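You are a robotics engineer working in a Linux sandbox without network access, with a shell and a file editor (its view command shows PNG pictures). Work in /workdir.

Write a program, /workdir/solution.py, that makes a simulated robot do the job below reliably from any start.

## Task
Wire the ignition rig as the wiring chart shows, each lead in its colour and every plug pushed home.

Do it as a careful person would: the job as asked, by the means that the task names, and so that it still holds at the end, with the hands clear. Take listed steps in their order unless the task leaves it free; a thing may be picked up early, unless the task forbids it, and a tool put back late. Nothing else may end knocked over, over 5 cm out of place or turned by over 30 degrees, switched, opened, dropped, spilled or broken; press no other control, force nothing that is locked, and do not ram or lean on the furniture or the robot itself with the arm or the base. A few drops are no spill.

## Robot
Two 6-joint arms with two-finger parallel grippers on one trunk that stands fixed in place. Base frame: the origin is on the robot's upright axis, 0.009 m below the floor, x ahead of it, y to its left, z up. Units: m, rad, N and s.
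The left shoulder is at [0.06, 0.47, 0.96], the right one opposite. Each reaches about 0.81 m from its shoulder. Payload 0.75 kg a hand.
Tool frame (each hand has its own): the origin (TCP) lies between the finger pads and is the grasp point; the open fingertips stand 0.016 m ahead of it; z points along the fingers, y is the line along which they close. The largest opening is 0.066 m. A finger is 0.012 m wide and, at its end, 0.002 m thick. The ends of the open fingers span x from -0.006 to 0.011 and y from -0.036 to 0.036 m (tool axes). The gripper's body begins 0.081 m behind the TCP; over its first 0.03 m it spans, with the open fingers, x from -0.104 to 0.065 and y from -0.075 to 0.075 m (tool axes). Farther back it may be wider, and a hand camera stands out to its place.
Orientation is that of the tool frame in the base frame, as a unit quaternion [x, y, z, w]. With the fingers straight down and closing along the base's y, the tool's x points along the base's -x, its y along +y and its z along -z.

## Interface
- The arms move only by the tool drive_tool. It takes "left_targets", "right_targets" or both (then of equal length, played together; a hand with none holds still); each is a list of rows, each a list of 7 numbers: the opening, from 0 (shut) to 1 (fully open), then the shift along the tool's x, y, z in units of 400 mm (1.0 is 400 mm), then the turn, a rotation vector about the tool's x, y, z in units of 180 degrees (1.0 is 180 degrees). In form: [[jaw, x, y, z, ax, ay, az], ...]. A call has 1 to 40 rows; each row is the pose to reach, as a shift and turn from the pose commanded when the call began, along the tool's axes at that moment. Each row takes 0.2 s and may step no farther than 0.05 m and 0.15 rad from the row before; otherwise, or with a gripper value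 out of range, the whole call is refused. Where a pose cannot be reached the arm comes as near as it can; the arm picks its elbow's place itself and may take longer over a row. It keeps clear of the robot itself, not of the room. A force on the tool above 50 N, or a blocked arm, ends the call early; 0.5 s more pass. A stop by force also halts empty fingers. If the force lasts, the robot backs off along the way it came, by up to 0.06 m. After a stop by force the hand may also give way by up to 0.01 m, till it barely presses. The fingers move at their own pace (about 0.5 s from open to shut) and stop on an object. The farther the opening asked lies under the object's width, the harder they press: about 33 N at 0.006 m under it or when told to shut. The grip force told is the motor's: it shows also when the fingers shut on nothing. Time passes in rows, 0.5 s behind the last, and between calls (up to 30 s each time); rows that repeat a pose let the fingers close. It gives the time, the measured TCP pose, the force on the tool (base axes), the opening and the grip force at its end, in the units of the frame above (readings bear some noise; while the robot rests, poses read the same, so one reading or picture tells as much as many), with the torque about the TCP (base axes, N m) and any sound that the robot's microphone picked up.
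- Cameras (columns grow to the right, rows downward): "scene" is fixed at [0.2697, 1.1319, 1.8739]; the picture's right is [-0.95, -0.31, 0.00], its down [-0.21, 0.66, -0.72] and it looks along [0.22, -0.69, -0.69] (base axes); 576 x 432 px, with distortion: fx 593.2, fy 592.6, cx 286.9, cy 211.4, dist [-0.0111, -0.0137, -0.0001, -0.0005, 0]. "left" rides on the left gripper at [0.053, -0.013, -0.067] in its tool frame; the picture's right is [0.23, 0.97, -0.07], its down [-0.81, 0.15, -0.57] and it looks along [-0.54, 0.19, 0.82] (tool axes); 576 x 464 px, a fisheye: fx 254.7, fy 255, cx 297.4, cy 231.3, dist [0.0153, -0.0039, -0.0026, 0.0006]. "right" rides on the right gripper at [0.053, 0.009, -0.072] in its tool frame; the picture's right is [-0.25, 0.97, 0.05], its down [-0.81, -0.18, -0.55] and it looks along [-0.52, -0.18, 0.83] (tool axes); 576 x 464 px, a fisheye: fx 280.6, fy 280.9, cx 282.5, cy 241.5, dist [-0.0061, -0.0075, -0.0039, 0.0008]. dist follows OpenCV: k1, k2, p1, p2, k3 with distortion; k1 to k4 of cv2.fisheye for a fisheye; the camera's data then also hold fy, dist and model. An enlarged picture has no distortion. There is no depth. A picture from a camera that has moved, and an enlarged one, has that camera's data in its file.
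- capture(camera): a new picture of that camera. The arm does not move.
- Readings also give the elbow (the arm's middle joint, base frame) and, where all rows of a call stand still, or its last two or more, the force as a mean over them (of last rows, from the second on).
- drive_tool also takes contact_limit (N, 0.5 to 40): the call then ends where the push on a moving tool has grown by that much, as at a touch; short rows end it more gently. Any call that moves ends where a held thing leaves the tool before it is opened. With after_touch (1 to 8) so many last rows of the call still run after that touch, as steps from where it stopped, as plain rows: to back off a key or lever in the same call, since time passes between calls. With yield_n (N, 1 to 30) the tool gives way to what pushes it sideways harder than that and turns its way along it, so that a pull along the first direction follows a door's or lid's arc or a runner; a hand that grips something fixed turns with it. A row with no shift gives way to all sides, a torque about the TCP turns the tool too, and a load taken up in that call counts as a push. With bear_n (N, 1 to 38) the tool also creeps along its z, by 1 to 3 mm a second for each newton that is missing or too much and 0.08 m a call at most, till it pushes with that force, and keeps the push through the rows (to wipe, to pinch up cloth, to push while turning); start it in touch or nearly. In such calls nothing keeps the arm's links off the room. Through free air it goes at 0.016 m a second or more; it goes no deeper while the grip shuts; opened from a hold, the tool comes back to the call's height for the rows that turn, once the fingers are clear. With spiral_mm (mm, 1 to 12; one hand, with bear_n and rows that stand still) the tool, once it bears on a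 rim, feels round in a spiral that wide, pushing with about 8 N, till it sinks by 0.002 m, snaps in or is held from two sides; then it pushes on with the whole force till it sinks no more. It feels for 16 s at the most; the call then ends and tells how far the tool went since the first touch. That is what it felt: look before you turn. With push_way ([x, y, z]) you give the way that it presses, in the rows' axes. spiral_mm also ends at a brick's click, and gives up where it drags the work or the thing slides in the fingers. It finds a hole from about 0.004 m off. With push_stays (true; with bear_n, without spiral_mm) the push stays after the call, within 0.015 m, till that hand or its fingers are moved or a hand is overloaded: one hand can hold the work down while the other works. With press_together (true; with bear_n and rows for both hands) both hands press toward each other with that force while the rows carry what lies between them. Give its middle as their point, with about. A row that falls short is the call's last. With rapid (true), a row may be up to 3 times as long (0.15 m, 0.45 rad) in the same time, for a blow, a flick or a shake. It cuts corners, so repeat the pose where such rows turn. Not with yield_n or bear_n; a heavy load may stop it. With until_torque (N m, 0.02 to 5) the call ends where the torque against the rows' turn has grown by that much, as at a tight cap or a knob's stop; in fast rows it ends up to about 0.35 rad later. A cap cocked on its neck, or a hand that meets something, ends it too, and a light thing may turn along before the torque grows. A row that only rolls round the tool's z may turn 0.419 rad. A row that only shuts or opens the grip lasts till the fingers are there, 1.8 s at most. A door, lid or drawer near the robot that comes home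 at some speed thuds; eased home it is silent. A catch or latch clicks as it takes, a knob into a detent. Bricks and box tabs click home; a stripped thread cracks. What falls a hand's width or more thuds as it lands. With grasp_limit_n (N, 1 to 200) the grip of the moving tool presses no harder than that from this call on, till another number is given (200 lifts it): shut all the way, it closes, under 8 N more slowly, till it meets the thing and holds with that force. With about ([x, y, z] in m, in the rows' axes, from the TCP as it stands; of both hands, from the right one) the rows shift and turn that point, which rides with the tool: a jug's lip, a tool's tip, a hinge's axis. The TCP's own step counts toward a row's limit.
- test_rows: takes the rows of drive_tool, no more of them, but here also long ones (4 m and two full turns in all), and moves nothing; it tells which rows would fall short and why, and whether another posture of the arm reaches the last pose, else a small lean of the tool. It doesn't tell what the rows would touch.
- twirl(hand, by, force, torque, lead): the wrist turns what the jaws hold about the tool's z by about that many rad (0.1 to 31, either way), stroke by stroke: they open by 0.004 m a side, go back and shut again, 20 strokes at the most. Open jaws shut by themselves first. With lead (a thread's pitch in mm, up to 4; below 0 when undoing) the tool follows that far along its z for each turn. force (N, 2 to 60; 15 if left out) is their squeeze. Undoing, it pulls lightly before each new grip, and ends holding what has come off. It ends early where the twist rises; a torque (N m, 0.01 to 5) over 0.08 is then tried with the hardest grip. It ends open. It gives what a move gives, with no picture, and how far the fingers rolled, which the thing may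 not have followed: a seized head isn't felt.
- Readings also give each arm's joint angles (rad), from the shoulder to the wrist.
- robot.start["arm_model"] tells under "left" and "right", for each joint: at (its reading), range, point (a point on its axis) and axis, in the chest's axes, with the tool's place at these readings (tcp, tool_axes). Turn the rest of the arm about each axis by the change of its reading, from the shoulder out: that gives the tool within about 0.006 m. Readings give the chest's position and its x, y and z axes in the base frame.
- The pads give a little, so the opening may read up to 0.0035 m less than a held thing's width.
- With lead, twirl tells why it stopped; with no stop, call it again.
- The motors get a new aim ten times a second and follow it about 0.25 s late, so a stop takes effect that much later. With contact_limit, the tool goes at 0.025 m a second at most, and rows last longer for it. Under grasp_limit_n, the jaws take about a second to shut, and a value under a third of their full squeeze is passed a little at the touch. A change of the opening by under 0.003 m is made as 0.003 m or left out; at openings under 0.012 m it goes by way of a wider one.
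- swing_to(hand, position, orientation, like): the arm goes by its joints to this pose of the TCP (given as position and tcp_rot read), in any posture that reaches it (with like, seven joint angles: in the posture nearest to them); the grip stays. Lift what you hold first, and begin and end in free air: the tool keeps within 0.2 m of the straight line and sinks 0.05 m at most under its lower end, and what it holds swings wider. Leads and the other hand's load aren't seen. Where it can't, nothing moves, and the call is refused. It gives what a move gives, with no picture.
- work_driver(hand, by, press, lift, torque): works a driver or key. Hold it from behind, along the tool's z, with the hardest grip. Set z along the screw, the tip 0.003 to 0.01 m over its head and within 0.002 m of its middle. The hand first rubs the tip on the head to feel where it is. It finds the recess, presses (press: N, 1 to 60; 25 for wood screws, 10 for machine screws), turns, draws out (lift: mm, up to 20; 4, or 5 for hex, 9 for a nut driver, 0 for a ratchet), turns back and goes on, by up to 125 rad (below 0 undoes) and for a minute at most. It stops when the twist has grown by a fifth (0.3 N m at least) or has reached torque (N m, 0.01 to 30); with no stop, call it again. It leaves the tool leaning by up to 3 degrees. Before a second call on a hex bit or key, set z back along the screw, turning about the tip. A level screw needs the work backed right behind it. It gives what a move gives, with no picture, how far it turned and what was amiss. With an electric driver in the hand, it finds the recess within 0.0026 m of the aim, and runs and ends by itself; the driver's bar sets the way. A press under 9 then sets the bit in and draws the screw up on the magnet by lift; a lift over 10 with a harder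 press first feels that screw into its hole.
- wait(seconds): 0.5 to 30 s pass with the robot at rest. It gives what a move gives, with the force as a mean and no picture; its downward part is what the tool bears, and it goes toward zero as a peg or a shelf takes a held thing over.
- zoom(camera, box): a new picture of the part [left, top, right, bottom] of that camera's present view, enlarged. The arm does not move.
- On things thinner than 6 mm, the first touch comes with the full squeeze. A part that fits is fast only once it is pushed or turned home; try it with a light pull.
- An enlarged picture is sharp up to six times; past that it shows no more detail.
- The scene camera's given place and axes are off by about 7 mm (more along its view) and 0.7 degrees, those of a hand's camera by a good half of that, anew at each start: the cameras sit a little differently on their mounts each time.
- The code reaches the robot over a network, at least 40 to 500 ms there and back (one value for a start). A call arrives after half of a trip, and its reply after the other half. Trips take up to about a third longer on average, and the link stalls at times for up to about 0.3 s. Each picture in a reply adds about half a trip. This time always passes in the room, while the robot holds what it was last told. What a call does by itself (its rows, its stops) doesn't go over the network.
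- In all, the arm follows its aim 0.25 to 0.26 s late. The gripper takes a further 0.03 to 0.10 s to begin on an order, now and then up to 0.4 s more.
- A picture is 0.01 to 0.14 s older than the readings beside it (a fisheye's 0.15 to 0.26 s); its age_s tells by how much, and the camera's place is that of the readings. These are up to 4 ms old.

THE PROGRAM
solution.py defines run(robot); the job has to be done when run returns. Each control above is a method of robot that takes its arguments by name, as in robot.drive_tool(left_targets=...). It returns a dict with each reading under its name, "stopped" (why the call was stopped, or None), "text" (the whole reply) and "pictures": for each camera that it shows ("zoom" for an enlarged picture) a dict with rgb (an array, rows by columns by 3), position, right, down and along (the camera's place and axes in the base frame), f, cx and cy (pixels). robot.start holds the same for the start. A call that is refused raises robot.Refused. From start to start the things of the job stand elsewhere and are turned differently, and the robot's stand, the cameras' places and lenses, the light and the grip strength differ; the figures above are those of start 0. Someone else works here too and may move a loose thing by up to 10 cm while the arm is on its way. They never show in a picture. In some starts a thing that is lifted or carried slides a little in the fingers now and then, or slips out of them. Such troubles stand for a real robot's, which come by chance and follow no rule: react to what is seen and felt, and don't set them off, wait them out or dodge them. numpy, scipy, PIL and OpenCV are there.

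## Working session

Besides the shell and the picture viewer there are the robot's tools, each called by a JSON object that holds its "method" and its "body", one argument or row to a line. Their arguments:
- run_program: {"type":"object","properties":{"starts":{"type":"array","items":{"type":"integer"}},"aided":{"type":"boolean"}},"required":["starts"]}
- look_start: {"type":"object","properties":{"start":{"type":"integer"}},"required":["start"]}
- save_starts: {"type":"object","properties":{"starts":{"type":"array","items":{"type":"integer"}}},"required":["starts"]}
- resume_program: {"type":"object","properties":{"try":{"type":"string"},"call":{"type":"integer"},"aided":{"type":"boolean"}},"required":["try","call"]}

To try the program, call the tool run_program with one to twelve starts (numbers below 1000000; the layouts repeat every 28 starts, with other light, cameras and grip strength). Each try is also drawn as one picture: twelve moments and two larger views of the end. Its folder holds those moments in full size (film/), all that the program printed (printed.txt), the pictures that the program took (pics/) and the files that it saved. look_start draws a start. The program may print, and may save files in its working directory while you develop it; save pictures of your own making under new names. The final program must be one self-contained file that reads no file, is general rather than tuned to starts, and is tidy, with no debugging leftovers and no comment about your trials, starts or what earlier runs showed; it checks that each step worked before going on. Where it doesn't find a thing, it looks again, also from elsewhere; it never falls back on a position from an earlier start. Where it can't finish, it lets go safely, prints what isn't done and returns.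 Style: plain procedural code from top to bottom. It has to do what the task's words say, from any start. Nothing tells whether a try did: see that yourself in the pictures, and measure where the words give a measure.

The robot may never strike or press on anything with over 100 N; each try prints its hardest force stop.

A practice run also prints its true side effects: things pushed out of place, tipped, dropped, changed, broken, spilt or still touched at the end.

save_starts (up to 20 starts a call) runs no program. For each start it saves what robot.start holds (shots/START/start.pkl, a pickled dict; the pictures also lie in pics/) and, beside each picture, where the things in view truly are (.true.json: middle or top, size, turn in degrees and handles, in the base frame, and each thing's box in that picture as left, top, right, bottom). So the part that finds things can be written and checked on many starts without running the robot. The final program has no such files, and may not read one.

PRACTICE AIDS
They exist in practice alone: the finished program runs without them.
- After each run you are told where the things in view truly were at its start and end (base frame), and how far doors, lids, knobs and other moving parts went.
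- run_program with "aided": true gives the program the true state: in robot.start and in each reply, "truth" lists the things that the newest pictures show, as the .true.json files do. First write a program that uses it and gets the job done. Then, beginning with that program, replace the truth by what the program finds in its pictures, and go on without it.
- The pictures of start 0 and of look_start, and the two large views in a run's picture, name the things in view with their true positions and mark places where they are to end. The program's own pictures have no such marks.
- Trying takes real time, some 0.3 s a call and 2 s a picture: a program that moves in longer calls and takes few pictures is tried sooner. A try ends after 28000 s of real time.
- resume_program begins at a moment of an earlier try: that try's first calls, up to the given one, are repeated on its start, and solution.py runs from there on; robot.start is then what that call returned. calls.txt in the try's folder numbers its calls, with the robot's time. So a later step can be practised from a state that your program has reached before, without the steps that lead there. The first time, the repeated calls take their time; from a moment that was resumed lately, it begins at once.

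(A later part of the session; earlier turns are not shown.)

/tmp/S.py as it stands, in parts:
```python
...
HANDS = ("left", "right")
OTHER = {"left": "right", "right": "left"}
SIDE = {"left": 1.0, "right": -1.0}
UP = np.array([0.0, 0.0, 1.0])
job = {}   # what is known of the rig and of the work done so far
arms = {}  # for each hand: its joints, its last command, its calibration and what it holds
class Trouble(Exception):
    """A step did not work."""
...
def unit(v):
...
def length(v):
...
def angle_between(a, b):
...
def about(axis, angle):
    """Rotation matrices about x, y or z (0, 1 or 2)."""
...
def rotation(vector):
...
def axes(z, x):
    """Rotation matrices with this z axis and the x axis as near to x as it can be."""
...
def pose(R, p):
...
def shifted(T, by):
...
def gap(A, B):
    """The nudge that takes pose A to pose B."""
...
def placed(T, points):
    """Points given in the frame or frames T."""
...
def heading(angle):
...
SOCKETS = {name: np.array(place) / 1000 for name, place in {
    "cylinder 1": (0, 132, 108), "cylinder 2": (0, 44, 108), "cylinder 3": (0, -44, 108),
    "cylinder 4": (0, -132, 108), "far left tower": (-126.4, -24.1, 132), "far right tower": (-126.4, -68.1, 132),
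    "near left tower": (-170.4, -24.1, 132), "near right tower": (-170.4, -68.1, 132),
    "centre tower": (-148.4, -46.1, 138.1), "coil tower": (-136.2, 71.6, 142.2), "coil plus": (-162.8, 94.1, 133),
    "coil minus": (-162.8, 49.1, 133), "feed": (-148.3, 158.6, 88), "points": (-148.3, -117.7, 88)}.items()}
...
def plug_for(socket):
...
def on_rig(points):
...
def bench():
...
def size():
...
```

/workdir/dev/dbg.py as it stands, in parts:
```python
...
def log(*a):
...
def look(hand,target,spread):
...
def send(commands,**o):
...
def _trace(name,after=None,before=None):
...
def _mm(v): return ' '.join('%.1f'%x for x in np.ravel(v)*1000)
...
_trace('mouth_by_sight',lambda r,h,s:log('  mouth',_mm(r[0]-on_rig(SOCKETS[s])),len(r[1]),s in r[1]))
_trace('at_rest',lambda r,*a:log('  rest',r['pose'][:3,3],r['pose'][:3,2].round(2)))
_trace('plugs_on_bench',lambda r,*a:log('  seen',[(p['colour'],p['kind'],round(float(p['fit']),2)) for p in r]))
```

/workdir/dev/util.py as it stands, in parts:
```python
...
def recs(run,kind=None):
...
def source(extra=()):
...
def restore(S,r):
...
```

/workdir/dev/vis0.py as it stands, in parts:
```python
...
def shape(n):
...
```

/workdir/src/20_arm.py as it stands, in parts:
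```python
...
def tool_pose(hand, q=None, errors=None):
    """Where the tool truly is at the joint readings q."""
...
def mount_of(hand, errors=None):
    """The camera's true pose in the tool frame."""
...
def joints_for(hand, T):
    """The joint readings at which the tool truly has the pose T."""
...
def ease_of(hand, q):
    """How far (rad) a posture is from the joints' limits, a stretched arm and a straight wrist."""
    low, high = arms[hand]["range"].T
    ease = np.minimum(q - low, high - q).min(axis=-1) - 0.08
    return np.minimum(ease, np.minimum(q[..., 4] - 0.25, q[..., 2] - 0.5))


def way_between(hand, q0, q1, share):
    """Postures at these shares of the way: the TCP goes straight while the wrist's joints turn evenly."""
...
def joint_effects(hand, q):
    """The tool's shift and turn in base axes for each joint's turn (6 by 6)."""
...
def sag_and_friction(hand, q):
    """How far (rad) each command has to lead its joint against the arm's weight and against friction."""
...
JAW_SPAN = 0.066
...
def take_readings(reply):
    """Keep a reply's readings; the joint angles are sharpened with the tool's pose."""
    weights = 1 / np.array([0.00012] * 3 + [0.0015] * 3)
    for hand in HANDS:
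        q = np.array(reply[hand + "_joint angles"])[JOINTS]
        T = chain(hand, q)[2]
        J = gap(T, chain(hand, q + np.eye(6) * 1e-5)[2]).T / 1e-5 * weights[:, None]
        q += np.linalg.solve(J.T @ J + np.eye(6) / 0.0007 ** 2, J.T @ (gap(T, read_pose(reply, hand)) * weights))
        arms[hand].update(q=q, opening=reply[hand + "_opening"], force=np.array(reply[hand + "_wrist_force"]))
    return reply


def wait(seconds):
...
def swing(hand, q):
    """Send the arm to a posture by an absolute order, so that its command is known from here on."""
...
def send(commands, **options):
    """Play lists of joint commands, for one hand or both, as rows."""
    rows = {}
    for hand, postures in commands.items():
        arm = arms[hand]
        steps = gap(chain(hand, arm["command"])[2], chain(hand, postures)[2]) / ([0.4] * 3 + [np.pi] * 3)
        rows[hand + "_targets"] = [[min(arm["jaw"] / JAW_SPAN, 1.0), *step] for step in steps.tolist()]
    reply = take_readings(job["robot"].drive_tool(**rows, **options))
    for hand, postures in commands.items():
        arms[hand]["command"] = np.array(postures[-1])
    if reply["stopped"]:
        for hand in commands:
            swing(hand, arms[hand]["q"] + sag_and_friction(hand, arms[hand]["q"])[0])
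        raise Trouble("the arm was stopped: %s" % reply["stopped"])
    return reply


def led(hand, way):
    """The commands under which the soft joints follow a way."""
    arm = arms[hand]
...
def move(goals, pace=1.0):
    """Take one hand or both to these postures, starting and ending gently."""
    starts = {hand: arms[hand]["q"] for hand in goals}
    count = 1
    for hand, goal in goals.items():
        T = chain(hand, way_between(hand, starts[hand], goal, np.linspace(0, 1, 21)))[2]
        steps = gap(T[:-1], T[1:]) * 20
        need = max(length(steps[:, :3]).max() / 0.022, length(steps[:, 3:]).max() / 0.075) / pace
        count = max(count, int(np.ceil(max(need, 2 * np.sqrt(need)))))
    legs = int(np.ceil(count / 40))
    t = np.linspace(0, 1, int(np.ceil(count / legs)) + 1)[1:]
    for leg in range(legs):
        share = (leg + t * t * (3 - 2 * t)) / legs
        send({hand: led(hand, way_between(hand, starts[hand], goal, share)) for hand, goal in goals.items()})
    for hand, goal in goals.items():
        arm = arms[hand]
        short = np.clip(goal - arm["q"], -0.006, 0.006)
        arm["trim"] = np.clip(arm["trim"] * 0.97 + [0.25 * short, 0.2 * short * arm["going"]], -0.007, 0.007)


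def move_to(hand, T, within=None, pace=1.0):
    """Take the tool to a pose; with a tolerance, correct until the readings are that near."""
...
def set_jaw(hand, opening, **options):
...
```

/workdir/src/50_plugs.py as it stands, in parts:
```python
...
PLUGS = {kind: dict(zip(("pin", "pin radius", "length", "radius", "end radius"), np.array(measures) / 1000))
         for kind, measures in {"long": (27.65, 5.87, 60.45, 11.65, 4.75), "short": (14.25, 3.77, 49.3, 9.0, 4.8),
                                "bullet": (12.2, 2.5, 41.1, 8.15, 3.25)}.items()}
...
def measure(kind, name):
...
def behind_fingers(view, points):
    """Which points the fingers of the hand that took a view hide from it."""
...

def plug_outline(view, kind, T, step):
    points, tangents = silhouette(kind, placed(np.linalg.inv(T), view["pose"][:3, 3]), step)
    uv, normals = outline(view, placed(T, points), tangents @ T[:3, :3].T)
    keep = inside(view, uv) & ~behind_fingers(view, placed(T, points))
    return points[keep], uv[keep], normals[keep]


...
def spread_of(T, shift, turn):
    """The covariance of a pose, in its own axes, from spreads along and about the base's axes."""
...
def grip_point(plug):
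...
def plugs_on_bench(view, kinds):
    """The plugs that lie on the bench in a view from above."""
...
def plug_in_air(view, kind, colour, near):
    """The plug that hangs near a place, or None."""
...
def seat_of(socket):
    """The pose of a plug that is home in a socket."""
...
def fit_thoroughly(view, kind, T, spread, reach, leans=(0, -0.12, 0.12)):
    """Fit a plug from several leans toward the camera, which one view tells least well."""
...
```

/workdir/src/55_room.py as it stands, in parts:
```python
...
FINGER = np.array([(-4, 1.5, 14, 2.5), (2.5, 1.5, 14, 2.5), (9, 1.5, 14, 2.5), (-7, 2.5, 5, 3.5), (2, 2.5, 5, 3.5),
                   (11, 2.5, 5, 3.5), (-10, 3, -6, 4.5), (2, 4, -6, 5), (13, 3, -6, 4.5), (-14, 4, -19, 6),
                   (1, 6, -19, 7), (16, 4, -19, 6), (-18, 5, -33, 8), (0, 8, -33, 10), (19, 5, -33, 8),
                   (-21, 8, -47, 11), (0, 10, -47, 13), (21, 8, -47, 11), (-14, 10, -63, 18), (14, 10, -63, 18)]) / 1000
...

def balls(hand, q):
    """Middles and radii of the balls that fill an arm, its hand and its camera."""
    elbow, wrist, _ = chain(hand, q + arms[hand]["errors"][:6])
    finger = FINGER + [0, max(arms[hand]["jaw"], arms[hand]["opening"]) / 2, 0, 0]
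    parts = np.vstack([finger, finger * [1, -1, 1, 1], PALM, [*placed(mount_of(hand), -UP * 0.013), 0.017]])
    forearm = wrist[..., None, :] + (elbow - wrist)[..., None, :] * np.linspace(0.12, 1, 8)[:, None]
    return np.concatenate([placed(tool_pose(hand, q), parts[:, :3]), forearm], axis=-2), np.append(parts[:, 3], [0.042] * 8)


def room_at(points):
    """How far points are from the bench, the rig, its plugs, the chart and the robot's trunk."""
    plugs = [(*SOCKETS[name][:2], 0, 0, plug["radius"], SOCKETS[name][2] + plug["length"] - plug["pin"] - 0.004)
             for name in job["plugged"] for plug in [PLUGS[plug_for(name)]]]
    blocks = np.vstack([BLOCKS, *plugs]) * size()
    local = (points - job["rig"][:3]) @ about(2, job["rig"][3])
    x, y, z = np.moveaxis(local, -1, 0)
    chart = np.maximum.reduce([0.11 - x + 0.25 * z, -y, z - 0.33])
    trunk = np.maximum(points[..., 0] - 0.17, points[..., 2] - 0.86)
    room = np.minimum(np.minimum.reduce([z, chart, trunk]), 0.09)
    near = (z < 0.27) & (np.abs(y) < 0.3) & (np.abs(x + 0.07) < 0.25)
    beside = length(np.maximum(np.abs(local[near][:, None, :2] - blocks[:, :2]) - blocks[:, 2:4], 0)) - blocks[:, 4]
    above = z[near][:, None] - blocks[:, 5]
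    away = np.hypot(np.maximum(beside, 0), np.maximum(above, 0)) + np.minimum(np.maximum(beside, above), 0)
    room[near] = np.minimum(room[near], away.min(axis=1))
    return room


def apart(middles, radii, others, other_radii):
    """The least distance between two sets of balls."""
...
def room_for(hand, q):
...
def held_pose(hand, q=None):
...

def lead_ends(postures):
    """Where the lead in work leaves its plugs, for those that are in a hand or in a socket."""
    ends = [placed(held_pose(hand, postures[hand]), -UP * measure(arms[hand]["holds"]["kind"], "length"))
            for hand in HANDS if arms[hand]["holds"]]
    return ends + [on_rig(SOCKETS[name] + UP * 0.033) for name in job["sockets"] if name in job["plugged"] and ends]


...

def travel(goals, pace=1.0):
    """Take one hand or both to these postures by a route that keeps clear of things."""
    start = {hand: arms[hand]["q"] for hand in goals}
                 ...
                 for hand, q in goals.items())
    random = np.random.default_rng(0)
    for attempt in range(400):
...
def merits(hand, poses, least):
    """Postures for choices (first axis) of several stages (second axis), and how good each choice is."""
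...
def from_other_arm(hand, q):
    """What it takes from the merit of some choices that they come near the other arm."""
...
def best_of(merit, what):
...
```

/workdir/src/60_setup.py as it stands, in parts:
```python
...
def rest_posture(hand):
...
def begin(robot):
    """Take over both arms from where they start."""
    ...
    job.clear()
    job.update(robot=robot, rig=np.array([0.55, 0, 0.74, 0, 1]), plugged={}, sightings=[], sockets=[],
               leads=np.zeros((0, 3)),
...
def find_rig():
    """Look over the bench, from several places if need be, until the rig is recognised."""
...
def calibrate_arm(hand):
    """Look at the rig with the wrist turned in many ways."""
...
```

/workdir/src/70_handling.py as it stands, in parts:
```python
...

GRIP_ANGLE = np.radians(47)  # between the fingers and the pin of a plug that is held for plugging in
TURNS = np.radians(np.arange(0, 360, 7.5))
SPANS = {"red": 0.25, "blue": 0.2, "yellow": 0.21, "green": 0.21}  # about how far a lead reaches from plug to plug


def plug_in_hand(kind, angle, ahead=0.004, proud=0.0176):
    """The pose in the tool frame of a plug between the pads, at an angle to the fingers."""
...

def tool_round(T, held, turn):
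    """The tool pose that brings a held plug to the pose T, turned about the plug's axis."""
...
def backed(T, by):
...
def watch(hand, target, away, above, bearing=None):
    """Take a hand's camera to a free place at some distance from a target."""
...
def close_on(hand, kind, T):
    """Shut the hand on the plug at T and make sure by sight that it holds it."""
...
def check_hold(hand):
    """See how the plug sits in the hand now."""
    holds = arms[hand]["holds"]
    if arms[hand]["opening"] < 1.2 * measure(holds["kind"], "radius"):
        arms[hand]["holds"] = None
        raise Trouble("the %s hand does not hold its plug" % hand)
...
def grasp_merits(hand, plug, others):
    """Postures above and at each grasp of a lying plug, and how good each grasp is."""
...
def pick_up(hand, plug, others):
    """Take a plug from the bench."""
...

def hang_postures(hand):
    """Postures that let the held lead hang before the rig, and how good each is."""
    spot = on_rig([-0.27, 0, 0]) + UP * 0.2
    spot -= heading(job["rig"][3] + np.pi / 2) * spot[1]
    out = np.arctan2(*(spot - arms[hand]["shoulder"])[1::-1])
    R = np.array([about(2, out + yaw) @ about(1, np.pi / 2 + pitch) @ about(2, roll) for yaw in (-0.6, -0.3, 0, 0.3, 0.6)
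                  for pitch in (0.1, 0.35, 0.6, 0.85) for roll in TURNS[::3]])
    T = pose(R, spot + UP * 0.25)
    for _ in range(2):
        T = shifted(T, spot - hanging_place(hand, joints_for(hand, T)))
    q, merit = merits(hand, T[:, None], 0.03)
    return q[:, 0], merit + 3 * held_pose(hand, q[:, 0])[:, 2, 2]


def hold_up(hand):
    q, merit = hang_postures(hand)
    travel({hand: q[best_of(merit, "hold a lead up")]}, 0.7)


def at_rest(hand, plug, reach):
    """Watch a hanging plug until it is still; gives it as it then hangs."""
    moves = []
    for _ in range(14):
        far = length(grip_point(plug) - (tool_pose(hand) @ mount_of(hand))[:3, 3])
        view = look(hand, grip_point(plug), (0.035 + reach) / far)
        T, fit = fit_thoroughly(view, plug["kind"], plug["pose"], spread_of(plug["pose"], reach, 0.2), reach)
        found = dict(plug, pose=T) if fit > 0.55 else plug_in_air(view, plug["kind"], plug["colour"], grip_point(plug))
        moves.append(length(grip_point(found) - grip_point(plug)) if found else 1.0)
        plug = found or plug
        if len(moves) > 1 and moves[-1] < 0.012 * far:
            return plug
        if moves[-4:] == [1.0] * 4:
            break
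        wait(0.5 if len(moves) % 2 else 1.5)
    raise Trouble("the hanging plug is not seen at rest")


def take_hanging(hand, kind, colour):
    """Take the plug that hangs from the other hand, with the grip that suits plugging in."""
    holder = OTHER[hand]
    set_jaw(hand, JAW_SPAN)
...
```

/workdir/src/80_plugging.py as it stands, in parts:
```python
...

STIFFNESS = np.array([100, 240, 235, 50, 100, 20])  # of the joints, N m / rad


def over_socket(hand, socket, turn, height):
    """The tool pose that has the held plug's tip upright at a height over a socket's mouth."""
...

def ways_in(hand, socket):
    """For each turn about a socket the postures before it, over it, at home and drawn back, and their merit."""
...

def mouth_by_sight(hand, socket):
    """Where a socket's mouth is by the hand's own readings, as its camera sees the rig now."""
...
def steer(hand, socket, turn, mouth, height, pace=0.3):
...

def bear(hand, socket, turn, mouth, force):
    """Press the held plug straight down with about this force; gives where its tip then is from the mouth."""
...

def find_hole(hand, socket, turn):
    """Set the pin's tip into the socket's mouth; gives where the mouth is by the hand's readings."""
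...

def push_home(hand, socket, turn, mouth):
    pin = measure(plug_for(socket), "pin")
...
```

```bash
cd /workdir && cp -r src /tmp/src_old && python3 - <<'E'
import re
def sub(p,a,b):
    s=open(p).read();assert a in s,(p,a);open(p,'w').write(s.replace(a,b))
p='src/20_arm.py'
sub(p,'''        arms[hand].update(q=q, opening=reply[hand + "_opening"], force=np.array(reply[hand + "_wrist_force"]))
''','''        arms[hand].update(q=q, opening=reply[hand + "_opening"], force=np.array(reply[hand + "_wrist_force"]))
    job["heard"] = str(reply.get("heard", ""))
''')
sub(p,'''        raise Trouble("the arm was stopped: %s" % reply["stopped"])
    return reply
''','''        raise Trouble("the arm was stopped: %s" % reply["stopped"])
    for hand in HANDS:
        if arms[hand]["holds"] and arms[hand]["opening"] < 0.001:
            arms[hand]["holds"] = None
            raise Trouble("a plug has left the %s hand" % hand)
''')
sub(p,'''        short = np.clip(goal - arm["q"], -0.006, 0.006)
''','''        if length(gap(tool_pose(hand), tool_pose(hand, goal))[:3]) > 0.02:
            swing(hand, arm["q"] + sag_and_friction(hand, arm["q"])[0])
            raise Trouble("the %s arm fell short" % hand)
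        short = np.clip(goal - arm["q"], -0.006, 0.006)
''')
sub(p,'q[..., 2] - 0.5))','q[..., 2] - 0.42))')
p='src/50_plugs.py'
sub(p,'''def plug_outline(view''','''def sunk(points):
    """Which points lie within a socket."""
    offsets = points[:, None] - on_rig(np.array(list(SOCKETS.values())))
    return np.any((length(offsets[..., :2]) < 0.0075) & (offsets[..., 2] < 0.001), axis=1)


def plug_outline(view''')
sub(p,'~behind_fingers(view, placed(T, points))\n','~behind_fingers(view, placed(T, points)) & ~sunk(placed(T, points))\n')
s=open('src/55_room.py').read()
a=s.index('def lead_ends');b=s.index('def travel(')
s=s[:a]+'''def tail_of(kind, T):
    """Where the lead leaves a plug, and which way."""
    return placed(T, -UP * measure(kind, "length")), -T[..., :3, 2]


def holders():
    return [hand for hand in HANDS if arms[hand]["holds"]]


def lead_ends(postures):
    """The tails of the lead in work, for its plugs that are in a hand or in a socket."""
    return ([tail_of(arms[hand]["holds"]["kind"], held_pose(hand, postures.get(hand))) for hand in holders()]
            + [tail_of(plug_for(name), seat_of(name)) for name in job["sockets"] if name in job["plugged"]])


def hanging_end(end):
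    """About where a lead that hangs from one tail has its other."""
    (place, way), (reach, bend) = end, LEADS[job["colour"]]
    half = angle_between(way, -UP)[..., None] / 2
    drop = 0.87 * reach * size() - 2 * bend * (1 - np.cos(half))
    return place + unit(way * [1, 1, 0]) * 2 * bend * np.sin(half) - UP * drop, UP


def bow_length(ends, handle):
    (a, from_a), (b, from_b) = ends
    return (length(b - a) + length(b - a + (from_b - from_a) * np.asarray(handle)[..., None])) / 2 + handle


def bow(colour, ends, count=11):
    """Points along a lead that bows from one tail to the other."""
    (a, from_a), (b, from_b) = ends
    handle = 0.05
    for _ in range(6):
        handle = np.maximum(handle + 0.8 * (LEADS[colour][0] * size() - bow_length(ends, handle)), 0.02)
    corners = np.stack(np.broadcast_arrays(a, a + from_a * handle[..., None], b + from_b * handle[..., None], b), axis=-2)
    t = np.linspace(0, 1, count)[:, None]
    return np.hstack([(1 - t) ** 3, 3 * t * (1 - t) ** 2, 3 * t * t * (1 - t), t ** 3]) @ corners


def arch(colour, sockets):
    return bow(colour, [tail_of(plug_for(name), seat_of(name)) for name in sockets], 25)


def lead_in_work(postures):
    """Points along the lead that a hand holds, with its plug if one hangs free."""
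    ends = lead_ends(postures)
    if len(ends) == 2:
        return bow(job["colour"], ends)
    place, way = hanging_end(ends[0])
    place = place + job["hangs off"]
    return np.concatenate([bow(job["colour"], [ends[0], (place, way)]), place[..., None, :] - UP * [[0.025], [0.05]]],
                          axis=-2)


def room_for_both(postures, hands=None):
    """The room that the arms have from things and from each other, and the slack of the lead they hold."""
    hands = hands or list(postures)
    rooms = [room_for(hand, postures[hand]) for hand in hands]
    rooms += [room_at(held_pose(hand, postures[hand])[..., None, :3, 3])[..., 0] for hand in hands if arms[hand]["holds"]]
    postures = {hand: postures.get(hand, arms[hand]["q"]) for hand in HANDS}
    rooms.append(apart(*balls("left", postures["left"]), *balls("right", postures["right"])) - 0.005)
    ends = lead_ends(postures)
    for k, hand in enumerate(holders()):
        if hand in hands:
            rooms.append(unwound(hand, postures[hand], unit(ends[1 - k][0] - ends[k][0]) if len(ends) == 2 else -UP))
            if len(ends) == 2:
                reach, bend = LEADS[job["colour"]]
                rooms.append(reach * size() - bow_length(ends, 0.75 * bend))
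    return np.minimum.reduce(np.broadcast_arrays(*rooms))


def unwound(hand, q, onward):
    """How far a lead that runs on this way is from passing to the pin's side and winding round the fingers."""
    pin_side = tool_pose(hand, q)[..., :3, 0] * np.sign(arms[hand]["holds"]["pose"][0, 2])
    return 0.1 * (0.6 - np.sum(onward * pin_side, axis=-1))


def room_from_leads(hand, q):
    """The room that an arm has from the leads on the rig and from one that only the other hand holds."""
    middles, radii = balls(hand, q)
    leads = job["leads"]
    if arms[hand]["holds"]:
        middles = np.concatenate([middles, placed(held_pose(hand, q), -UP * [[0.005], [0.025]])], axis=-2)
        radii = np.append(radii, [0.005, 0.01])
    elif holders():
        leads = np.vstack([leads, lead_in_work({})])
    return apart(middles, radii, leads, 0.004)


def room_for_lead(postures):
    """The room that the rig and its leads leave round the lead in work."""
    points = lead_in_work(postures)
    points[..., 2] = np.maximum(points[..., 2], bench() + 0.06)
    return np.minimum(room_at(points).min(axis=-1), apart(points, np.zeros(points.shape[-2]), job["leads"], 0))


def route_cost(stops):
    """What a route through these postures costs: a little for its length and much for any lack of room."""
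    ways = {hand: np.vstack([way_between(hand, a[hand], b[hand], np.linspace(0, 1, 25))
                             for a, b in zip(stops, stops[1:])]) for hand in stops[0]}
    room = room_for_both(ways)
    cost = 500 * max(min(0.02, room[0], room[-1]) - 0.002 - room.min(), 0)
    for hand, way in ways.items():
        steps = length(np.diff(tool_pose(hand, way)[:, :3, 3], axis=0)) + 0.05 * length(np.diff(way, axis=0))
        cost += steps @ (1 + 300 * np.maximum(0.03 - room_from_leads(hand, way[1:]), 0))
        if arms[hand]["holds"]:
            margin = 0.06 / len(lead_ends({}))
            cost += steps @ (100 * np.maximum(margin - room_for_lead(ways)[1:], 0))
    return cost, room.min() > min(0.006, room[0] - 0.002, room[-1] - 0.002)


'''+s[b:]
s=s.replace('''def balls(hand, q):''','''LEADS = {"red": (0.32, 0.08), "blue": (0.245, 0.08), "yellow": (0.255, 0.04),
         "green": (0.255, 0.04)}  # a lead's length, and the length over which it bends under its plug's weight


def balls(hand, q):''').replace('/ 1000\n\n\nLEADS','/ 1000\n\nLEADS')
open('src/55_room.py','w').write(s)

s=open('src/70_handling.py').read()
s=s.replace('''GRIP_ANGLE = np.radians(47)  # between the fingers and the pin of a plug that is held for plugging in
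''','').replace('''SPANS = {"red": 0.25, "blue": 0.2, "yellow": 0.21, "green": 0.21}  # about how far a lead reaches from plug to plug
''','')
s=s.replace('''def tool_round(''','''def by_the_pin(kind):
    """The hold that leaves a plug's body free for the other hand."""
    return plug_in_hand(kind, np.radians(100), 0.008, -0.018 if kind == "long" else -0.0145)


def sits_well(hand):
    """Whether the plug in a hand sits about as the next step needs it."""
    holds, wanted = arms[hand]["holds"], job["holds"][hand]
    miss = gap(wanted["pose"], holds["pose"])
    pads = placed(np.linalg.inv(wanted["pose"]), [0.0025, 0, 0.004])
    return length(miss[3:]) < 0.2 and length(placed(holds["pose"], pads) - placed(wanted["pose"], pads)) < 0.005


def tool_round(''')
s=s.replace('''    if arms[hand]["opening"] < 1.2 * measure(holds["kind"], "radius"):
''','''    if arms[hand]["opening"] < 0.001:
''')
a=s.index('def hang_postures')
s=s[:a]+'''def hang_postures(hand):
    """Postures that let the held lead hang before the rig, toward the other hand, and how good each is."""
    along = heading(job["rig"][3] + np.pi / 2)
    spot = on_rig([-0.28, 0, 0])
    spots = np.array([spot + along * (SIDE[hand] * y - spot[1]) + UP * z for y in (0, 0.06, 0.12) for z in (0.19, 0.23)])
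    leans = [np.zeros(3)] + [heading(turn) * lean for turn in TURNS[::6] for lean in (0.3, 0.6)]
    R = np.array([rotation(lean) @ axes(-UP, heading(turn)) for lean in leans for turn in TURNS[::3]])
    kind, held = arms[hand]["holds"]["kind"], arms[hand]["holds"]["pose"]
    below = hanging_end(tail_of(kind, pose(R, np.zeros(3)) @ held))[0]
    T = pose(R, spots[:, None] - below).reshape(-1, 4, 4)
    q, merit = merits(hand, T[:, None], 0.03)
    way = tail_of(kind, T @ held)[1]
    merit += 4 * T[:, 2, 3] - 1.5 * way[:, 2] - 2 * SIDE[hand] * unit(way * [1, 1, 0]) @ along
    return q[:, 0], np.where(unwound(hand, q[:, 0], -UP) > 0.02, merit, -np.inf)


def hold_up(hand):
    q, merit = hang_postures(hand)
    job["hangs off"] = np.zeros(3)
    travel({OTHER[hand]: rest_posture(OTHER[hand])})
    travel({hand: q[best_of(merit, "hold a lead up")]}, 0.7)


def at_rest(hand, plug, reach):
    """Watch a plug until it is still; gives it as it then is."""
    moves = []
    for _ in range(14):
        far = length(grip_point(plug) - (tool_pose(hand) @ mount_of(hand))[:3, 3])
        view = look(hand, grip_point(plug), (0.035 + reach) / far)
        T, fit = fit_thoroughly(view, plug["kind"], plug["pose"], spread_of(plug["pose"], reach, 0.2), reach)
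        if not plug["hangs"] and fit > 0.3:
            return dict(plug, pose=T)
        found = dict(plug, pose=T) if fit > 0.55 else plug_in_air(view, plug["kind"], job["colour"], grip_point(plug))
        moves.append(length(grip_point(found) - grip_point(plug)) if found else 1.0)
        plug = dict(plug, pose=(found or plug)["pose"])
        if len(moves) > 1 and moves[-1] < 0.012 * far:
            return plug
        if moves[-4:] == [1.0] * 4:
            break
        wait(0.5 if len(moves) % 2 else 1.5)
    raise Trouble("a plug is not seen at rest")


def grasps_in_air(hand, T, onward):
    """Postures before and at the grasps all round a plug, and their merit; its lead runs on this way."""
    grasps = tool_round(T, job["holds"][hand]["pose"], TURNS)
    q, merit = merits(hand, np.stack([backed(grasps, 0.07), grasps], axis=1), 0.012)
    return q, merit + 3 * grasps[:, :3, 2] @ (onward + T[:3, 2])


def take(hand, plug, before):
    """Go from the posture before a plug onto it by sight, and shut the hand."""
    kind, held = plug["kind"], job["holds"][hand]["pose"]
    travel({hand: before}, 0.7)
    set_jaw(hand, 2 * measure(kind, "radius") + (0.024 if plug["hangs"] else 0.014))
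    for reach in (0.012, 0.004, 0.004, 0.004):
        plug = at_rest(hand, plug, reach)
        grasp = pose(axes(plug["pose"][:3, 2], tool_pose(hand, before)[:3, 1]), plug["pose"][:3, 3]) @ np.linalg.inv(held)
        miss = gap(tool_pose(hand), grasp)
        if length(miss[:3]) < 0.002 and length(miss[3:]) < 0.07:
            break
        move_to(hand, grasp, within=0.0015, pace=0.4)
    set_jaw(hand, 2 * measure(kind, "radius") + 0.005)
    close_on(hand, kind, plug["pose"])


def see_hanging(hand):
    """Find the plug that hangs from the other hand."""
    holder, kind = OTHER[hand], job["holds"][hand]["kind"]
    near = lead_in_work({})[-2]
    out = np.arctan2(*(near - arms[hand]["shoulder"])[1::-1])
    for turn, above in ((0.3, 0.1), (0.7, 0.14), (-0.3, 0.06)):
        watch(hand, near, 0.28, above, heading(out + turn * SIDE[hand]))
        wait(2)
        check_hold(holder)
        plug = plug_in_air(look(hand, near, 0.6), kind, job["colour"], near)
        if plug:
            plug = at_rest(hand, dict(plug, hangs=True), 0.015)
            job["hangs off"] = tail_of(kind, plug["pose"])[0] - hanging_end(lead_ends({})[0])[0]
            return plug
    raise Trouble("the hanging plug is not seen")


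def take_hanging(hand):
    """Take the plug that hangs from the other hand."""
    set_jaw(hand, JAW_SPAN)
    plug = see_hanging(hand)
    q, merit = grasps_in_air(hand, plug["pose"], unit(lead_ends({})[0][0] - plug["pose"][:3, 3]))
    merit += from_other_arm(hand, q) + 3 * tool_pose(hand, q[:, 1])[:, :3, 2] @ tool_pose(hand)[:3, 2]
    take(hand, plug, q[best_of(merit, "take the hanging plug"), 0])


def let_go(hand, wider, clear):
    """Open the hand a little and draw it back to a posture."""
    arms[hand]["holds"] = None
    set_jaw(hand, arms[hand]["opening"] + wider)
    move({hand: clear}, 0.4)


def let_hang(hand):
    """Raise the other hand's plug and lower this hand's, then let it hang."""
    holder = OTHER[hand]
    q, merit = hang_postures(holder)
    high = q[best_of(merit, "hold a lead up")]
    place = hanging_end(tail_of(arms[holder]["holds"]["kind"], held_pose(holder, high)))[0]
    out = np.arctan2(*(place - arms[hand]["shoulder"])[1::-1])
    poses = np.array([pose(about(2, out + yaw) @ about(1, np.pi / 2 + pitch) @ about(2, roll), place)
                      for yaw in (-0.7, -0.35, 0, 0.35, 0.7) for pitch in (0.4, 0.7, 1.0) for roll in TURNS[::3]])
    q, merit = merits(hand, np.stack([poses, backed(poses, 0.08)], axis=1), 0.02)
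    room = room_for_both({hand: q[:, 0], holder: high})
    merit += np.where(room > 0.008, 60 * np.minimum(room, 0.03), -np.inf) - 5 * held_pose(hand, q[:, 0])[:, 2, 2]
    low, clear = q[best_of(merit - 0.3 * length(q[:, 0] - arms[hand]["q"]), "turn a lead over")]
    travel({hand: low, holder: high}, 0.7)
    check_hold(holder)
    job["hangs off"] = np.zeros(3)
    let_go(hand, 0.04, clear)


def hand_over(hand):
    """Give this hand the plug that the other holds, while the lead's first plug is in its socket."""
    giver = OTHER[hand]
    kind, held = arms[giver]["holds"]["kind"], arms[giver]["holds"]["pose"]
    fixed = lead_ends({})[1][0]
    reach = 0.6 * LEADS[job["colour"]][0] * size()
    set_jaw(hand, 2 * measure(kind, "radius") + 0.014)
    options = []
    for turn in TURNS[::4]:
        for rise, lean in ((0.4, 0.5), (0.4, 1.0), (0.8, 0.7), (0.8, 1.2), (1.1, 1.1)):
            way = heading(turn) * np.sin(lean) - UP * np.cos(lean)
            tail = fixed + reach * (heading(turn) * np.cos(rise) + UP * np.sin(rise))
            T = pose(axes(way, UP), tail + way * measure(kind, "length"))
            given, given_merit = merits(giver, tool_round(T, held, TURNS)[:, None], 0.012)
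            q, merit = grasps_in_air(hand, T, unit(fixed - tail))
            options += [(given_merit[k] + merit[j], given[k, 0], q[j]) for k in np.argsort(-given_merit)[:12:2]
                        for j in np.argsort(-merit)[:12:2] if np.isfinite(given_merit[k] + merit[j])]
    for _, given, q in sorted(options, key=lambda option: -option[0]):
        palm = [part[..., 2 * len(FINGER):, :] if part.ndim > 1 else part[2 * len(FINGER):] for part in balls(hand, q[1])]
        if (apart(*balls(hand, q), *balls(giver, given)) > [0.02, 0.002]).all() and \\
                apart(*palm, *balls(giver, given)) > 0.025 and room_for_both({giver: given}) > 0.012:
            travel({giver: given}, 0.6)
            check_hold(giver)
            take(hand, dict(kind=kind, pose=held_pose(giver), hangs=False), q[0])
            return let_go(giver, 0.016, joints_for(giver, backed(tool_pose(giver), 0.06)))
    raise Trouble("there is no room to hand a plug over")


'''
open('src/70_handling.py','w').write(s)

s=open('src/80_plugging.py').read()
a=s.index('def ways_in');b=s.index('def mouth_by_sight')
s=s[:a]+'''def ways_in(hand, socket, partner):
    """For each turn about a socket the postures before it, over it, at home and drawn back, and their merit."""
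    over = over_socket(hand, socket, TURNS, 0.008)
    home = over_socket(hand, socket, TURNS, -measure(plug_for(socket), "pin"))
    poses = np.stack([shifted(backed(over, 0.04), UP * 0.02), over, home, backed(home, 0.03), backed(home, 0.07)], axis=1)
    q, merit = merits(hand, poses, ROOM_TO_PLUG)
    merit += 100 * np.minimum(unwound(hand, q[:, 2], unit(on_rig(SOCKETS[partner]) - on_rig(SOCKETS[socket]))) - 0.025, 0)
    return q, merit + 60 * np.minimum(room_from_leads(hand, q[:, 1:]).min(axis=1), 0.025)


def with_twist(merit):
    """A turn is only as good as those next to it, since the plug is twisted as it goes in."""
    return np.minimum.reduce([np.roll(merit, k, axis=-1) for k in (-1, 0, 1)])


def bring_one(hand, socket, partner):
    q, merit = ways_in(hand, socket, partner)
    choice = best_of(with_twist(merit) + 200 * np.minimum(room_for_both({hand: q[:, 0]}) - 0.008, 0), "reach the " + socket)
    travel({hand: q[choice, 0]}, 0.6)
    return TURNS[choice]


def bring_both(hand, socket, partner):
    """Bring a hand before its socket, and the other to wait where the lead is slack."""
    other = OTHER[hand]
    q, merit = ways_in(hand, socket, partner)
    merit = with_twist(merit)
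    reach = 0.62 * LEADS[job["colour"]][0] * size()
    waiting = np.array([pose(axes(-UP * np.cos(lean) - heading(turn + aside) * np.sin(lean), heading(turn + aside)),
                             on_rig(SOCKETS[socket]) + UP * 0.04 + reach * (heading(turn) * np.cos(rise) + UP * np.sin(rise)))
                        for turn in TURNS[::2] for rise in (0.1, 0.4, 0.7) for aside in (-1, 0, 1) for lean in (0.4, 0.8)])
    other_q, other_merit = merits(other, waiting[:, None], 0.015)
    other_merit -= 10 * length((waiting[:, :3, 3] - on_rig(SOCKETS[partner])) * [1, 1, 0])
    other_q, other_merit = other_q[np.isfinite(other_merit)], other_merit[np.isfinite(other_merit)]
    choices = np.argsort(-merit)[:6]
    rooms = np.array([np.minimum(room_for_both({hand: q[k, [0, 2, 4]], other: other_q}, [other]).min(axis=1), 0.035)
                      for k in choices])
    total = np.where(rooms > 0.008, merit[choices, None] + 0.5 * other_merit + 100 * rooms, -np.inf)
    k, j = np.unravel_index(best_of(total, "bring a lead to the rig"), total.shape)
    travel({hand: q[choices[k], 0], other: other_q[j, 0]}, 0.7)
    return TURNS[choices[k]]


'''+s[b:]
s=s.replace('''# of the joints, N m / rad
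''','''# of the joints, N m / rad
ROOM_TO_PLUG = np.array([0.008, 0.002, -0.001, 0.002, 0.008])  # that the hand needs at each stage
''')
a=s.index('def bear(');b=s.index('def find_hole')
s=s[:a]+'''def bear(hand, socket, turn, mouth, force, twists=0):
    """Press the held plug straight down (or pull it up) with about this force, twisting it to and fro.

    Gives where its tip then is from the mouth.
    """
    arm = arms[hand]
    tip = held_pose(hand)[:3, 3]
    turns = turn + 0.1 * np.sin(np.arange(8 * twists + 1) * np.pi / 4)
    T = shifted(over_socket(hand, socket, turns, tip[2] - mouth[2]), mouth - on_rig(SOCKETS[socket]))
    q, way = joints_for(hand, T[0]), joints_for(hand, shifted(T, -UP * 0.002 * np.sign(force)))
    load = np.concatenate([-UP, np.cross(tip - tool_pose(hand)[:3, 3], -UP)]) * force
    arm["going"] = np.clip((way[0] - q) / 0.0008, -1, 1)
    sag, friction = sag_and_friction(hand, q)
    way += sag + arm["trim"][0] + friction * arm["going"] + joint_effects(hand, q).T @ load / STIFFNESS
    send({hand: [arm["command"] + (way[0] - arm["command"]) * share for share in (0.35, 0.7)] + [*way, way[-1]]})
    return held_pose(hand)[:3, 3] - mouth


'''+s[b:]
a=s.index('def push_home')
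s=s[:a]+'''def grip_anew(hand, socket, turn, mouth):
    """Take a fresh hold of a plug that stands in its socket."""
    holds = arms[hand]["holds"]
    height = bear(hand, socket, turn, mouth, 0)[2]
    set_jaw(hand, arms[hand]["opening"] + 0.009)
    holds["pose"] = plug_in_hand(holds["kind"], np.arccos(holds["pose"][2, 2]))
    for _ in range(2):
        steer(hand, socket, turn, mouth, height)
    close_on(hand, holds["kind"], held_pose(hand))


def push_home(hand, socket, turn, mouth):
    """Push and twist a plug in until it snaps home, or is seen to be all the way in and goes no deeper."""
    pin = measure(plug_for(socket), "pin")
    force, depth = 7, 0
    for _ in range(24):
        tip = bear(hand, socket, turn, mouth, force, 2 * (depth > 0.006 and force < 21))
        snapped = "snap" in job["heard"]
        check_hold(hand)
        before, depth = depth, mouth[2] - held_pose(hand)[2, 3]
        if depth > pin - 0.002 and snapped or depth > pin and force > 24:
            bear(hand, socket, turn, mouth, 16)
            bear(hand, socket, turn, mouth, 0)
            return
        if depth > 0.006:
            mouth = mouth + (held_pose(hand)[:3, 3] - mouth) * [0.7, 0.7, 0]
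            if placed(np.linalg.inv(arms[hand]["holds"]["pose"]), [0.011, 0, 0.016])[2] > -pin - 0.0005:
                grip_anew(hand, socket, turn, mouth)
        if depth - before < 0.0012 or force < 11:
            if force > 30:
                break
            force += 2 if force < 21 else 4
    bear(hand, socket, turn, mouth, 0)
    raise Trouble("the plug does not go home in the " + socket)


def plug_in(hand, socket, turn):
    mouth = find_hole(hand, socket, turn)
    push_home(hand, socket, turn, mouth)
    job["plugged"].append(socket)
    let_go(hand, 0.009, joints_for(hand, backed(tool_pose(hand), 0.07)))
    look(hand, on_rig(SOCKETS[socket]), 0.5)
    travel({hand: rest_posture(hand)})


'''
open('src/80_plugging.py','w').write(s)
sub('src/60_setup.py','plugged={}, sightings=[], sockets=[],','plugged=[], sightings=[], sockets=[], lying=[],')
E
cat > src/85_plan.py <<'E'
# ---------------------------------------------------------------- planning

WIRING = [("red", "cylinder 1", "far left tower"), ("red", "cylinder 2", "near left tower"),
          ("red", "cylinder 3", "far right tower"), ("red", "cylinder 4", "near right tower"),
          ("blue", "coil tower", "centre tower"), ("green", "points", "coil minus"), ("yellow", "feed", "coil plus")]
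GRIP_ANGLES = np.radians([38, 46, 55, 65, 76])  # between the fingers and the pin


def ways_past_others(hand, socket, partner):
    """The merit of each grip angle and turn at a socket of the bare rig, and what each lead in place takes from it."""
    kind = plug_for(socket)
    bare, losses = np.zeros((len(GRIP_ANGLES), len(TURNS))), np.zeros((len(WIRING), len(GRIP_ANGLES), len(TURNS)))
    as_it_is = dict(arms[hand])
    for k, angle in enumerate(GRIP_ANGLES):
        arms[hand].update(jaw=0, opening=2 * measure(kind, "radius") + 0.004,
                          holds=dict(kind=kind, pose=plug_in_hand(kind, angle)))
        q, merit = ways_in(hand, socket, partner)
        bare[k] = merit - 15 * (angle - GRIP_ANGLES[1]) ** 2
        able = np.isfinite(merit)
        middles, radii = balls(hand, q[able])
        for n, (colour, *sockets) in enumerate(WIRING):
            if socket not in sockets and able.any():
                room = ((room_at(middles, sockets) - radii).min(axis=-1) - ROOM_TO_PLUG).min(axis=1)
                from_lead = apart(middles, radii, arch(colour, sockets), 0.004).min(axis=1)
                losses[n, k, able] = (np.where(room > 0, 400 * np.maximum(0.005 - room, 0), np.inf)
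                                      + 100 * np.maximum(0.025 - from_lead, 0))
    arms[hand] = as_it_is
    return bare, losses


def plan_wiring():
    """The order of the leads, with the hand and the grip angle for each socket, that leaves the hands most room."""
    ways = {(hand, socket): ways_past_others(hand, socket, partner) for hand in HANDS
            for _, a, b in WIRING for socket, partner in ((a, b), (b, a))}
    plans = {frozenset(): (0, [])}
    for _ in WIRING:
        longer = {}
        for done, (cost, steps) in plans.items():
            for n in set(range(len(WIRING))) - done:
                colour, *sockets = WIRING[n]
                ends = [[], []]
                for k, socket in enumerate(sockets):
                    for hand in HANDS:
                        bare, losses = ways[hand, socket]
                        merit = with_twist(bare - losses[list(done)].sum(axis=0)).max(axis=1)
                        ends[k].append((np.exp(1.5 - max(merit.max(), -9) / 2), (hand, socket, GRIP_ANGLES[merit.argmax()])))
                for second_cost, second in ends[0]:
                    for first_cost, first in ends[1]:
                        thin = plug_for(first[1]) == "bullet"
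                        total = (cost + first_cost + second_cost - 0.2 * thin * len(done)
                                 + (first[0] == second[0]) * (0.7 if colour == "red" else 10))
                        if total < longer.get(done | {n}, [np.inf])[0]:
                            longer[done | {n}] = (total, steps + [(colour, first, second)])
        plans = longer
    return plans.popitem()[1][1]


E
cat > src/90_main.py <<'E'
# ---------------------------------------------------------------- the job

BESIDE_RIG = [(-0.08, 0.33), (-0.24, 0.33), (-0.29, 0.06), (0.03, 0.33), (-0.14, 0.48), (-0.29, -0.1), (-0.3, 0.45)]


def find_plug():
    """Look round the rig for a plug of the lead in work that a hand can take: gives hand, plug and plugs near it."""
    colour = job["colour"]
    first = {"red": 0, "blue": 2}.get(colour, 1)
    places = [(hand, grip_point(plug)) for hand, plug in job["lying"]
              if plug["colour"] == colour and plug["kind"] == job["holds"][hand]["kind"]]
    places += [(hand, on_rig([x, y * SIDE[hand], 0])) for x, y in [BESIDE_RIG[first]] + BESIDE_RIG for hand in HANDS]
    for hand, target in places:
        kind = job["holds"][hand]["kind"]
        travel({OTHER[hand]: rest_posture(OTHER[hand])})
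        set_jaw(hand, JAW_SPAN)
        watch(hand, target, 0.05, 0.33)
        plugs = plugs_on_bench(look(hand, target, 0.7), PLUGS)
        set_jaw(hand, 2 * measure(kind, "radius") + 0.014)
        rated = [(grasp_merits(hand, plug, plugs)[1].max(), plug) for plug in plugs
                 if plug["colour"] == colour and plug["kind"] == kind]
        merit, plug = max(rated, key=lambda item: item[0], default=(-np.inf, None))
        job["lying"] = ([(hand, other) for other in plugs if other is not plug]
                        + [item for item in job["lying"] if length(grip_point(item[1]) - target) > 0.2])
        if np.isfinite(merit):
            return hand, plug, plugs
    raise Trouble("no %s lead was found" % colour)


def next_step(first, second):
    """Do what comes next for a lead, by what the hands hold and what is plugged in."""
    hand, socket, angle = second if first[1] in job["plugged"] else first
    other, kind = OTHER[hand], plug_for(second[1])
    job["holds"] = {hand: dict(kind=plug_for(socket), pose=plug_in_hand(plug_for(socket), angle)),
                    other: dict(kind=kind, pose=plug_in_hand(kind, second[2]) if other == second[0] else by_the_pin(kind))}
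    if socket == second[1]:
        if holders() == [other]:
            hand_over(hand)
            travel({other: rest_posture(other)})
        else:
            plug_in(hand, socket, bring_one(hand, socket, first[1]))
    elif not holders():
        pick_up(*find_plug())
        hold_up(holders()[0])
    elif len(holders()) == 1:
        take_hanging(OTHER[holders()[0]])
    elif all(map(sits_well, HANDS)):
        plug_in(hand, socket, bring_both(hand, socket, second[1]))
    else:
        let_hang(min(HANDS, key=sits_well))


def wire(colour, first, second):
    job.update(colour=colour, sockets=[first[1], second[1]])
    for _ in range(12):
        if second[1] in job["plugged"]:
            break
        next_step(first, second)
    job["leads"] = np.vstack([job["leads"], arch(colour, job["sockets"])])


def run(robot):
    begin(robot)
    find_rig()
    for hand in HANDS:
        calibrate_arm(hand)
    for step in plan_wiring():
        wire(*step)
E
python3 - <<'E'
def sub(p,a,b):
    s=open(p).read();assert a in s,(p,a);open(p,'w').write(s.replace(a,b))
sub('/workdir/src/55_room.py','def room_at(points):','def room_at(points, plugged=None):')
sub('/workdir/src/55_room.py','for name in job["plugged"] for plug','for name in plugged or job["plugged"] for plug')
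sub('/workdir/src/55_room.py','''    random = np.random''','''    if direct < 0.008:
        return
    random = np.random''')
sub('/workdir/dev/dbg.py',"_trace('at_rest'","_trace('see_hanging',lambda r,h:log('  hangs off',job['colour'],_mm(job['hangs off']),'tail',lead_ends({})[0]))\n_trace('plan_wiring',lambda r:log('PLAN',' | '.join('%s %s:%s %.0f, %s:%s %.0f'%(c,a[0][0],a[1],np.degrees(a[2]),b[0][0],b[1],np.degrees(b[2])) for c,a,b in r)))\n_trace('at_rest'")
E
cat > dev/t1.py <<'E'
from util import *
import time
S=source()
r=[r for r in recs('010','mark')][0];restore(S,r);S.job.update(sockets=[],plugged=[],leads=np.zeros((0,3)))
for h in S.HANDS: S.arms[h]['errors']*=0;S.arms[h]['holds']=None
R=pickle.load(open('rigs.pkl','rb'))
for s in (0,57,31,9,16,12,18,26):
    S.job['rig']=np.array(R[s]);t=time.time();r=S.plan_wiring()
    print(s,'%.1f'%(time.time()-t),' | '.join('%s:%s %.0f, %s:%s %.0f'%(a[0][0],a[1],np.degrees(a[2]),b[0][0],b[1],np.degrees(b[2])) for c,a,b in r))
E
cd dev; python3 t1.py
```

```text
0 8.6 r:coil plus 46, l:feed 46 | r:near left tower 46, l:cylinder 2 46 | r:far left tower 46, l:cylinder 1 46 | r:centre tower 46, l:coil tower 38 | r:far right tower 46, r:cylinder 3 46 | l:near right tower 46, r:cylinder 4 46 | l:coil minus 46, r:points 55
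57 8.9 r:far right tower 46, l:cylinder 3 46 | r:far left tower 55, l:cylinder 1 46 | r:centre tower 46, l:coil tower 46 | r:near left tower 46, l:cylinder 2 46 | l:near right tower 46, r:cylinder 4 46 | l:coil plus 46, l:feed 46 | l:coil minus 46, r:points 46
31 7.8 r:far right tower 46, l:cylinder 3 38 | r:far left tower 55, l:cylinder 1 46 | r:centre tower 38, l:coil tower 46 | r:coil plus 55, l:feed 46 | r:near left tower 38, l:cylinder 2 38 | l:near right tower 46, r:cylinder 4 46 | l:coil minus 46, r:points 46
9 8.8 r:near left tower 46, l:cylinder 2 46 | r:far left tower 46, l:cylinder 1 46 | r:centre tower 46, l:coil tower 46 | r:far right tower 46, r:cylinder 3 46 | r:near right tower 38, r:cylinder 4 46 | l:coil minus 46, r:points 46 | r:coil plus 46, l:feed 46
16 9.4 r:near left tower 46, l:cylinder 2 46 | r:far left tower 46, l:cylinder 1 46 | r:centre tower 46, l:coil tower 46 | r:far right tower 46, r:cylinder 3 46 | l:near right tower 38, r:cylinder 4 46 | r:coil plus 46, l:feed 46 | l:coil minus 46, r:points 46
12 7.1 r:near left tower 46, l:cylinder 2 46 | r:far left tower 46, l:cylinder 1 46 | r:centre tower 46, l:coil tower 46 | r:far right tower 46, r:cylinder 3 46 | r:near right tower 38, r:cylinder 4 46 | l:coil minus 46, r:points 46 | r:coil plus 46, l:feed 46
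18 7.2 r:near left tower 46, l:cylinder 2 46 | r:far left tower 46, l:cylinder 1 46 | r:centre tower 46, l:coil tower 46 | r:far right tower 46, r:cylinder 3 46 | r:near right tower 38, r:cylinder 4 46 | r:coil plus 55, l:feed 46 | l:coil minus 55, r:points 46
26 6.4 r:far left tower 46, r:cylinder 1 46 | l:near left tower 55, r:cylinder 2 46 | r:centre tower 46, l:coil tower 46 | r:far right tower 46, r:cylinder 3 46 | r:near right tower 55, r:cylinder 4 46 | l:coil minus 46, r:points 46 | r:coil plus 38, l:feed 46
```

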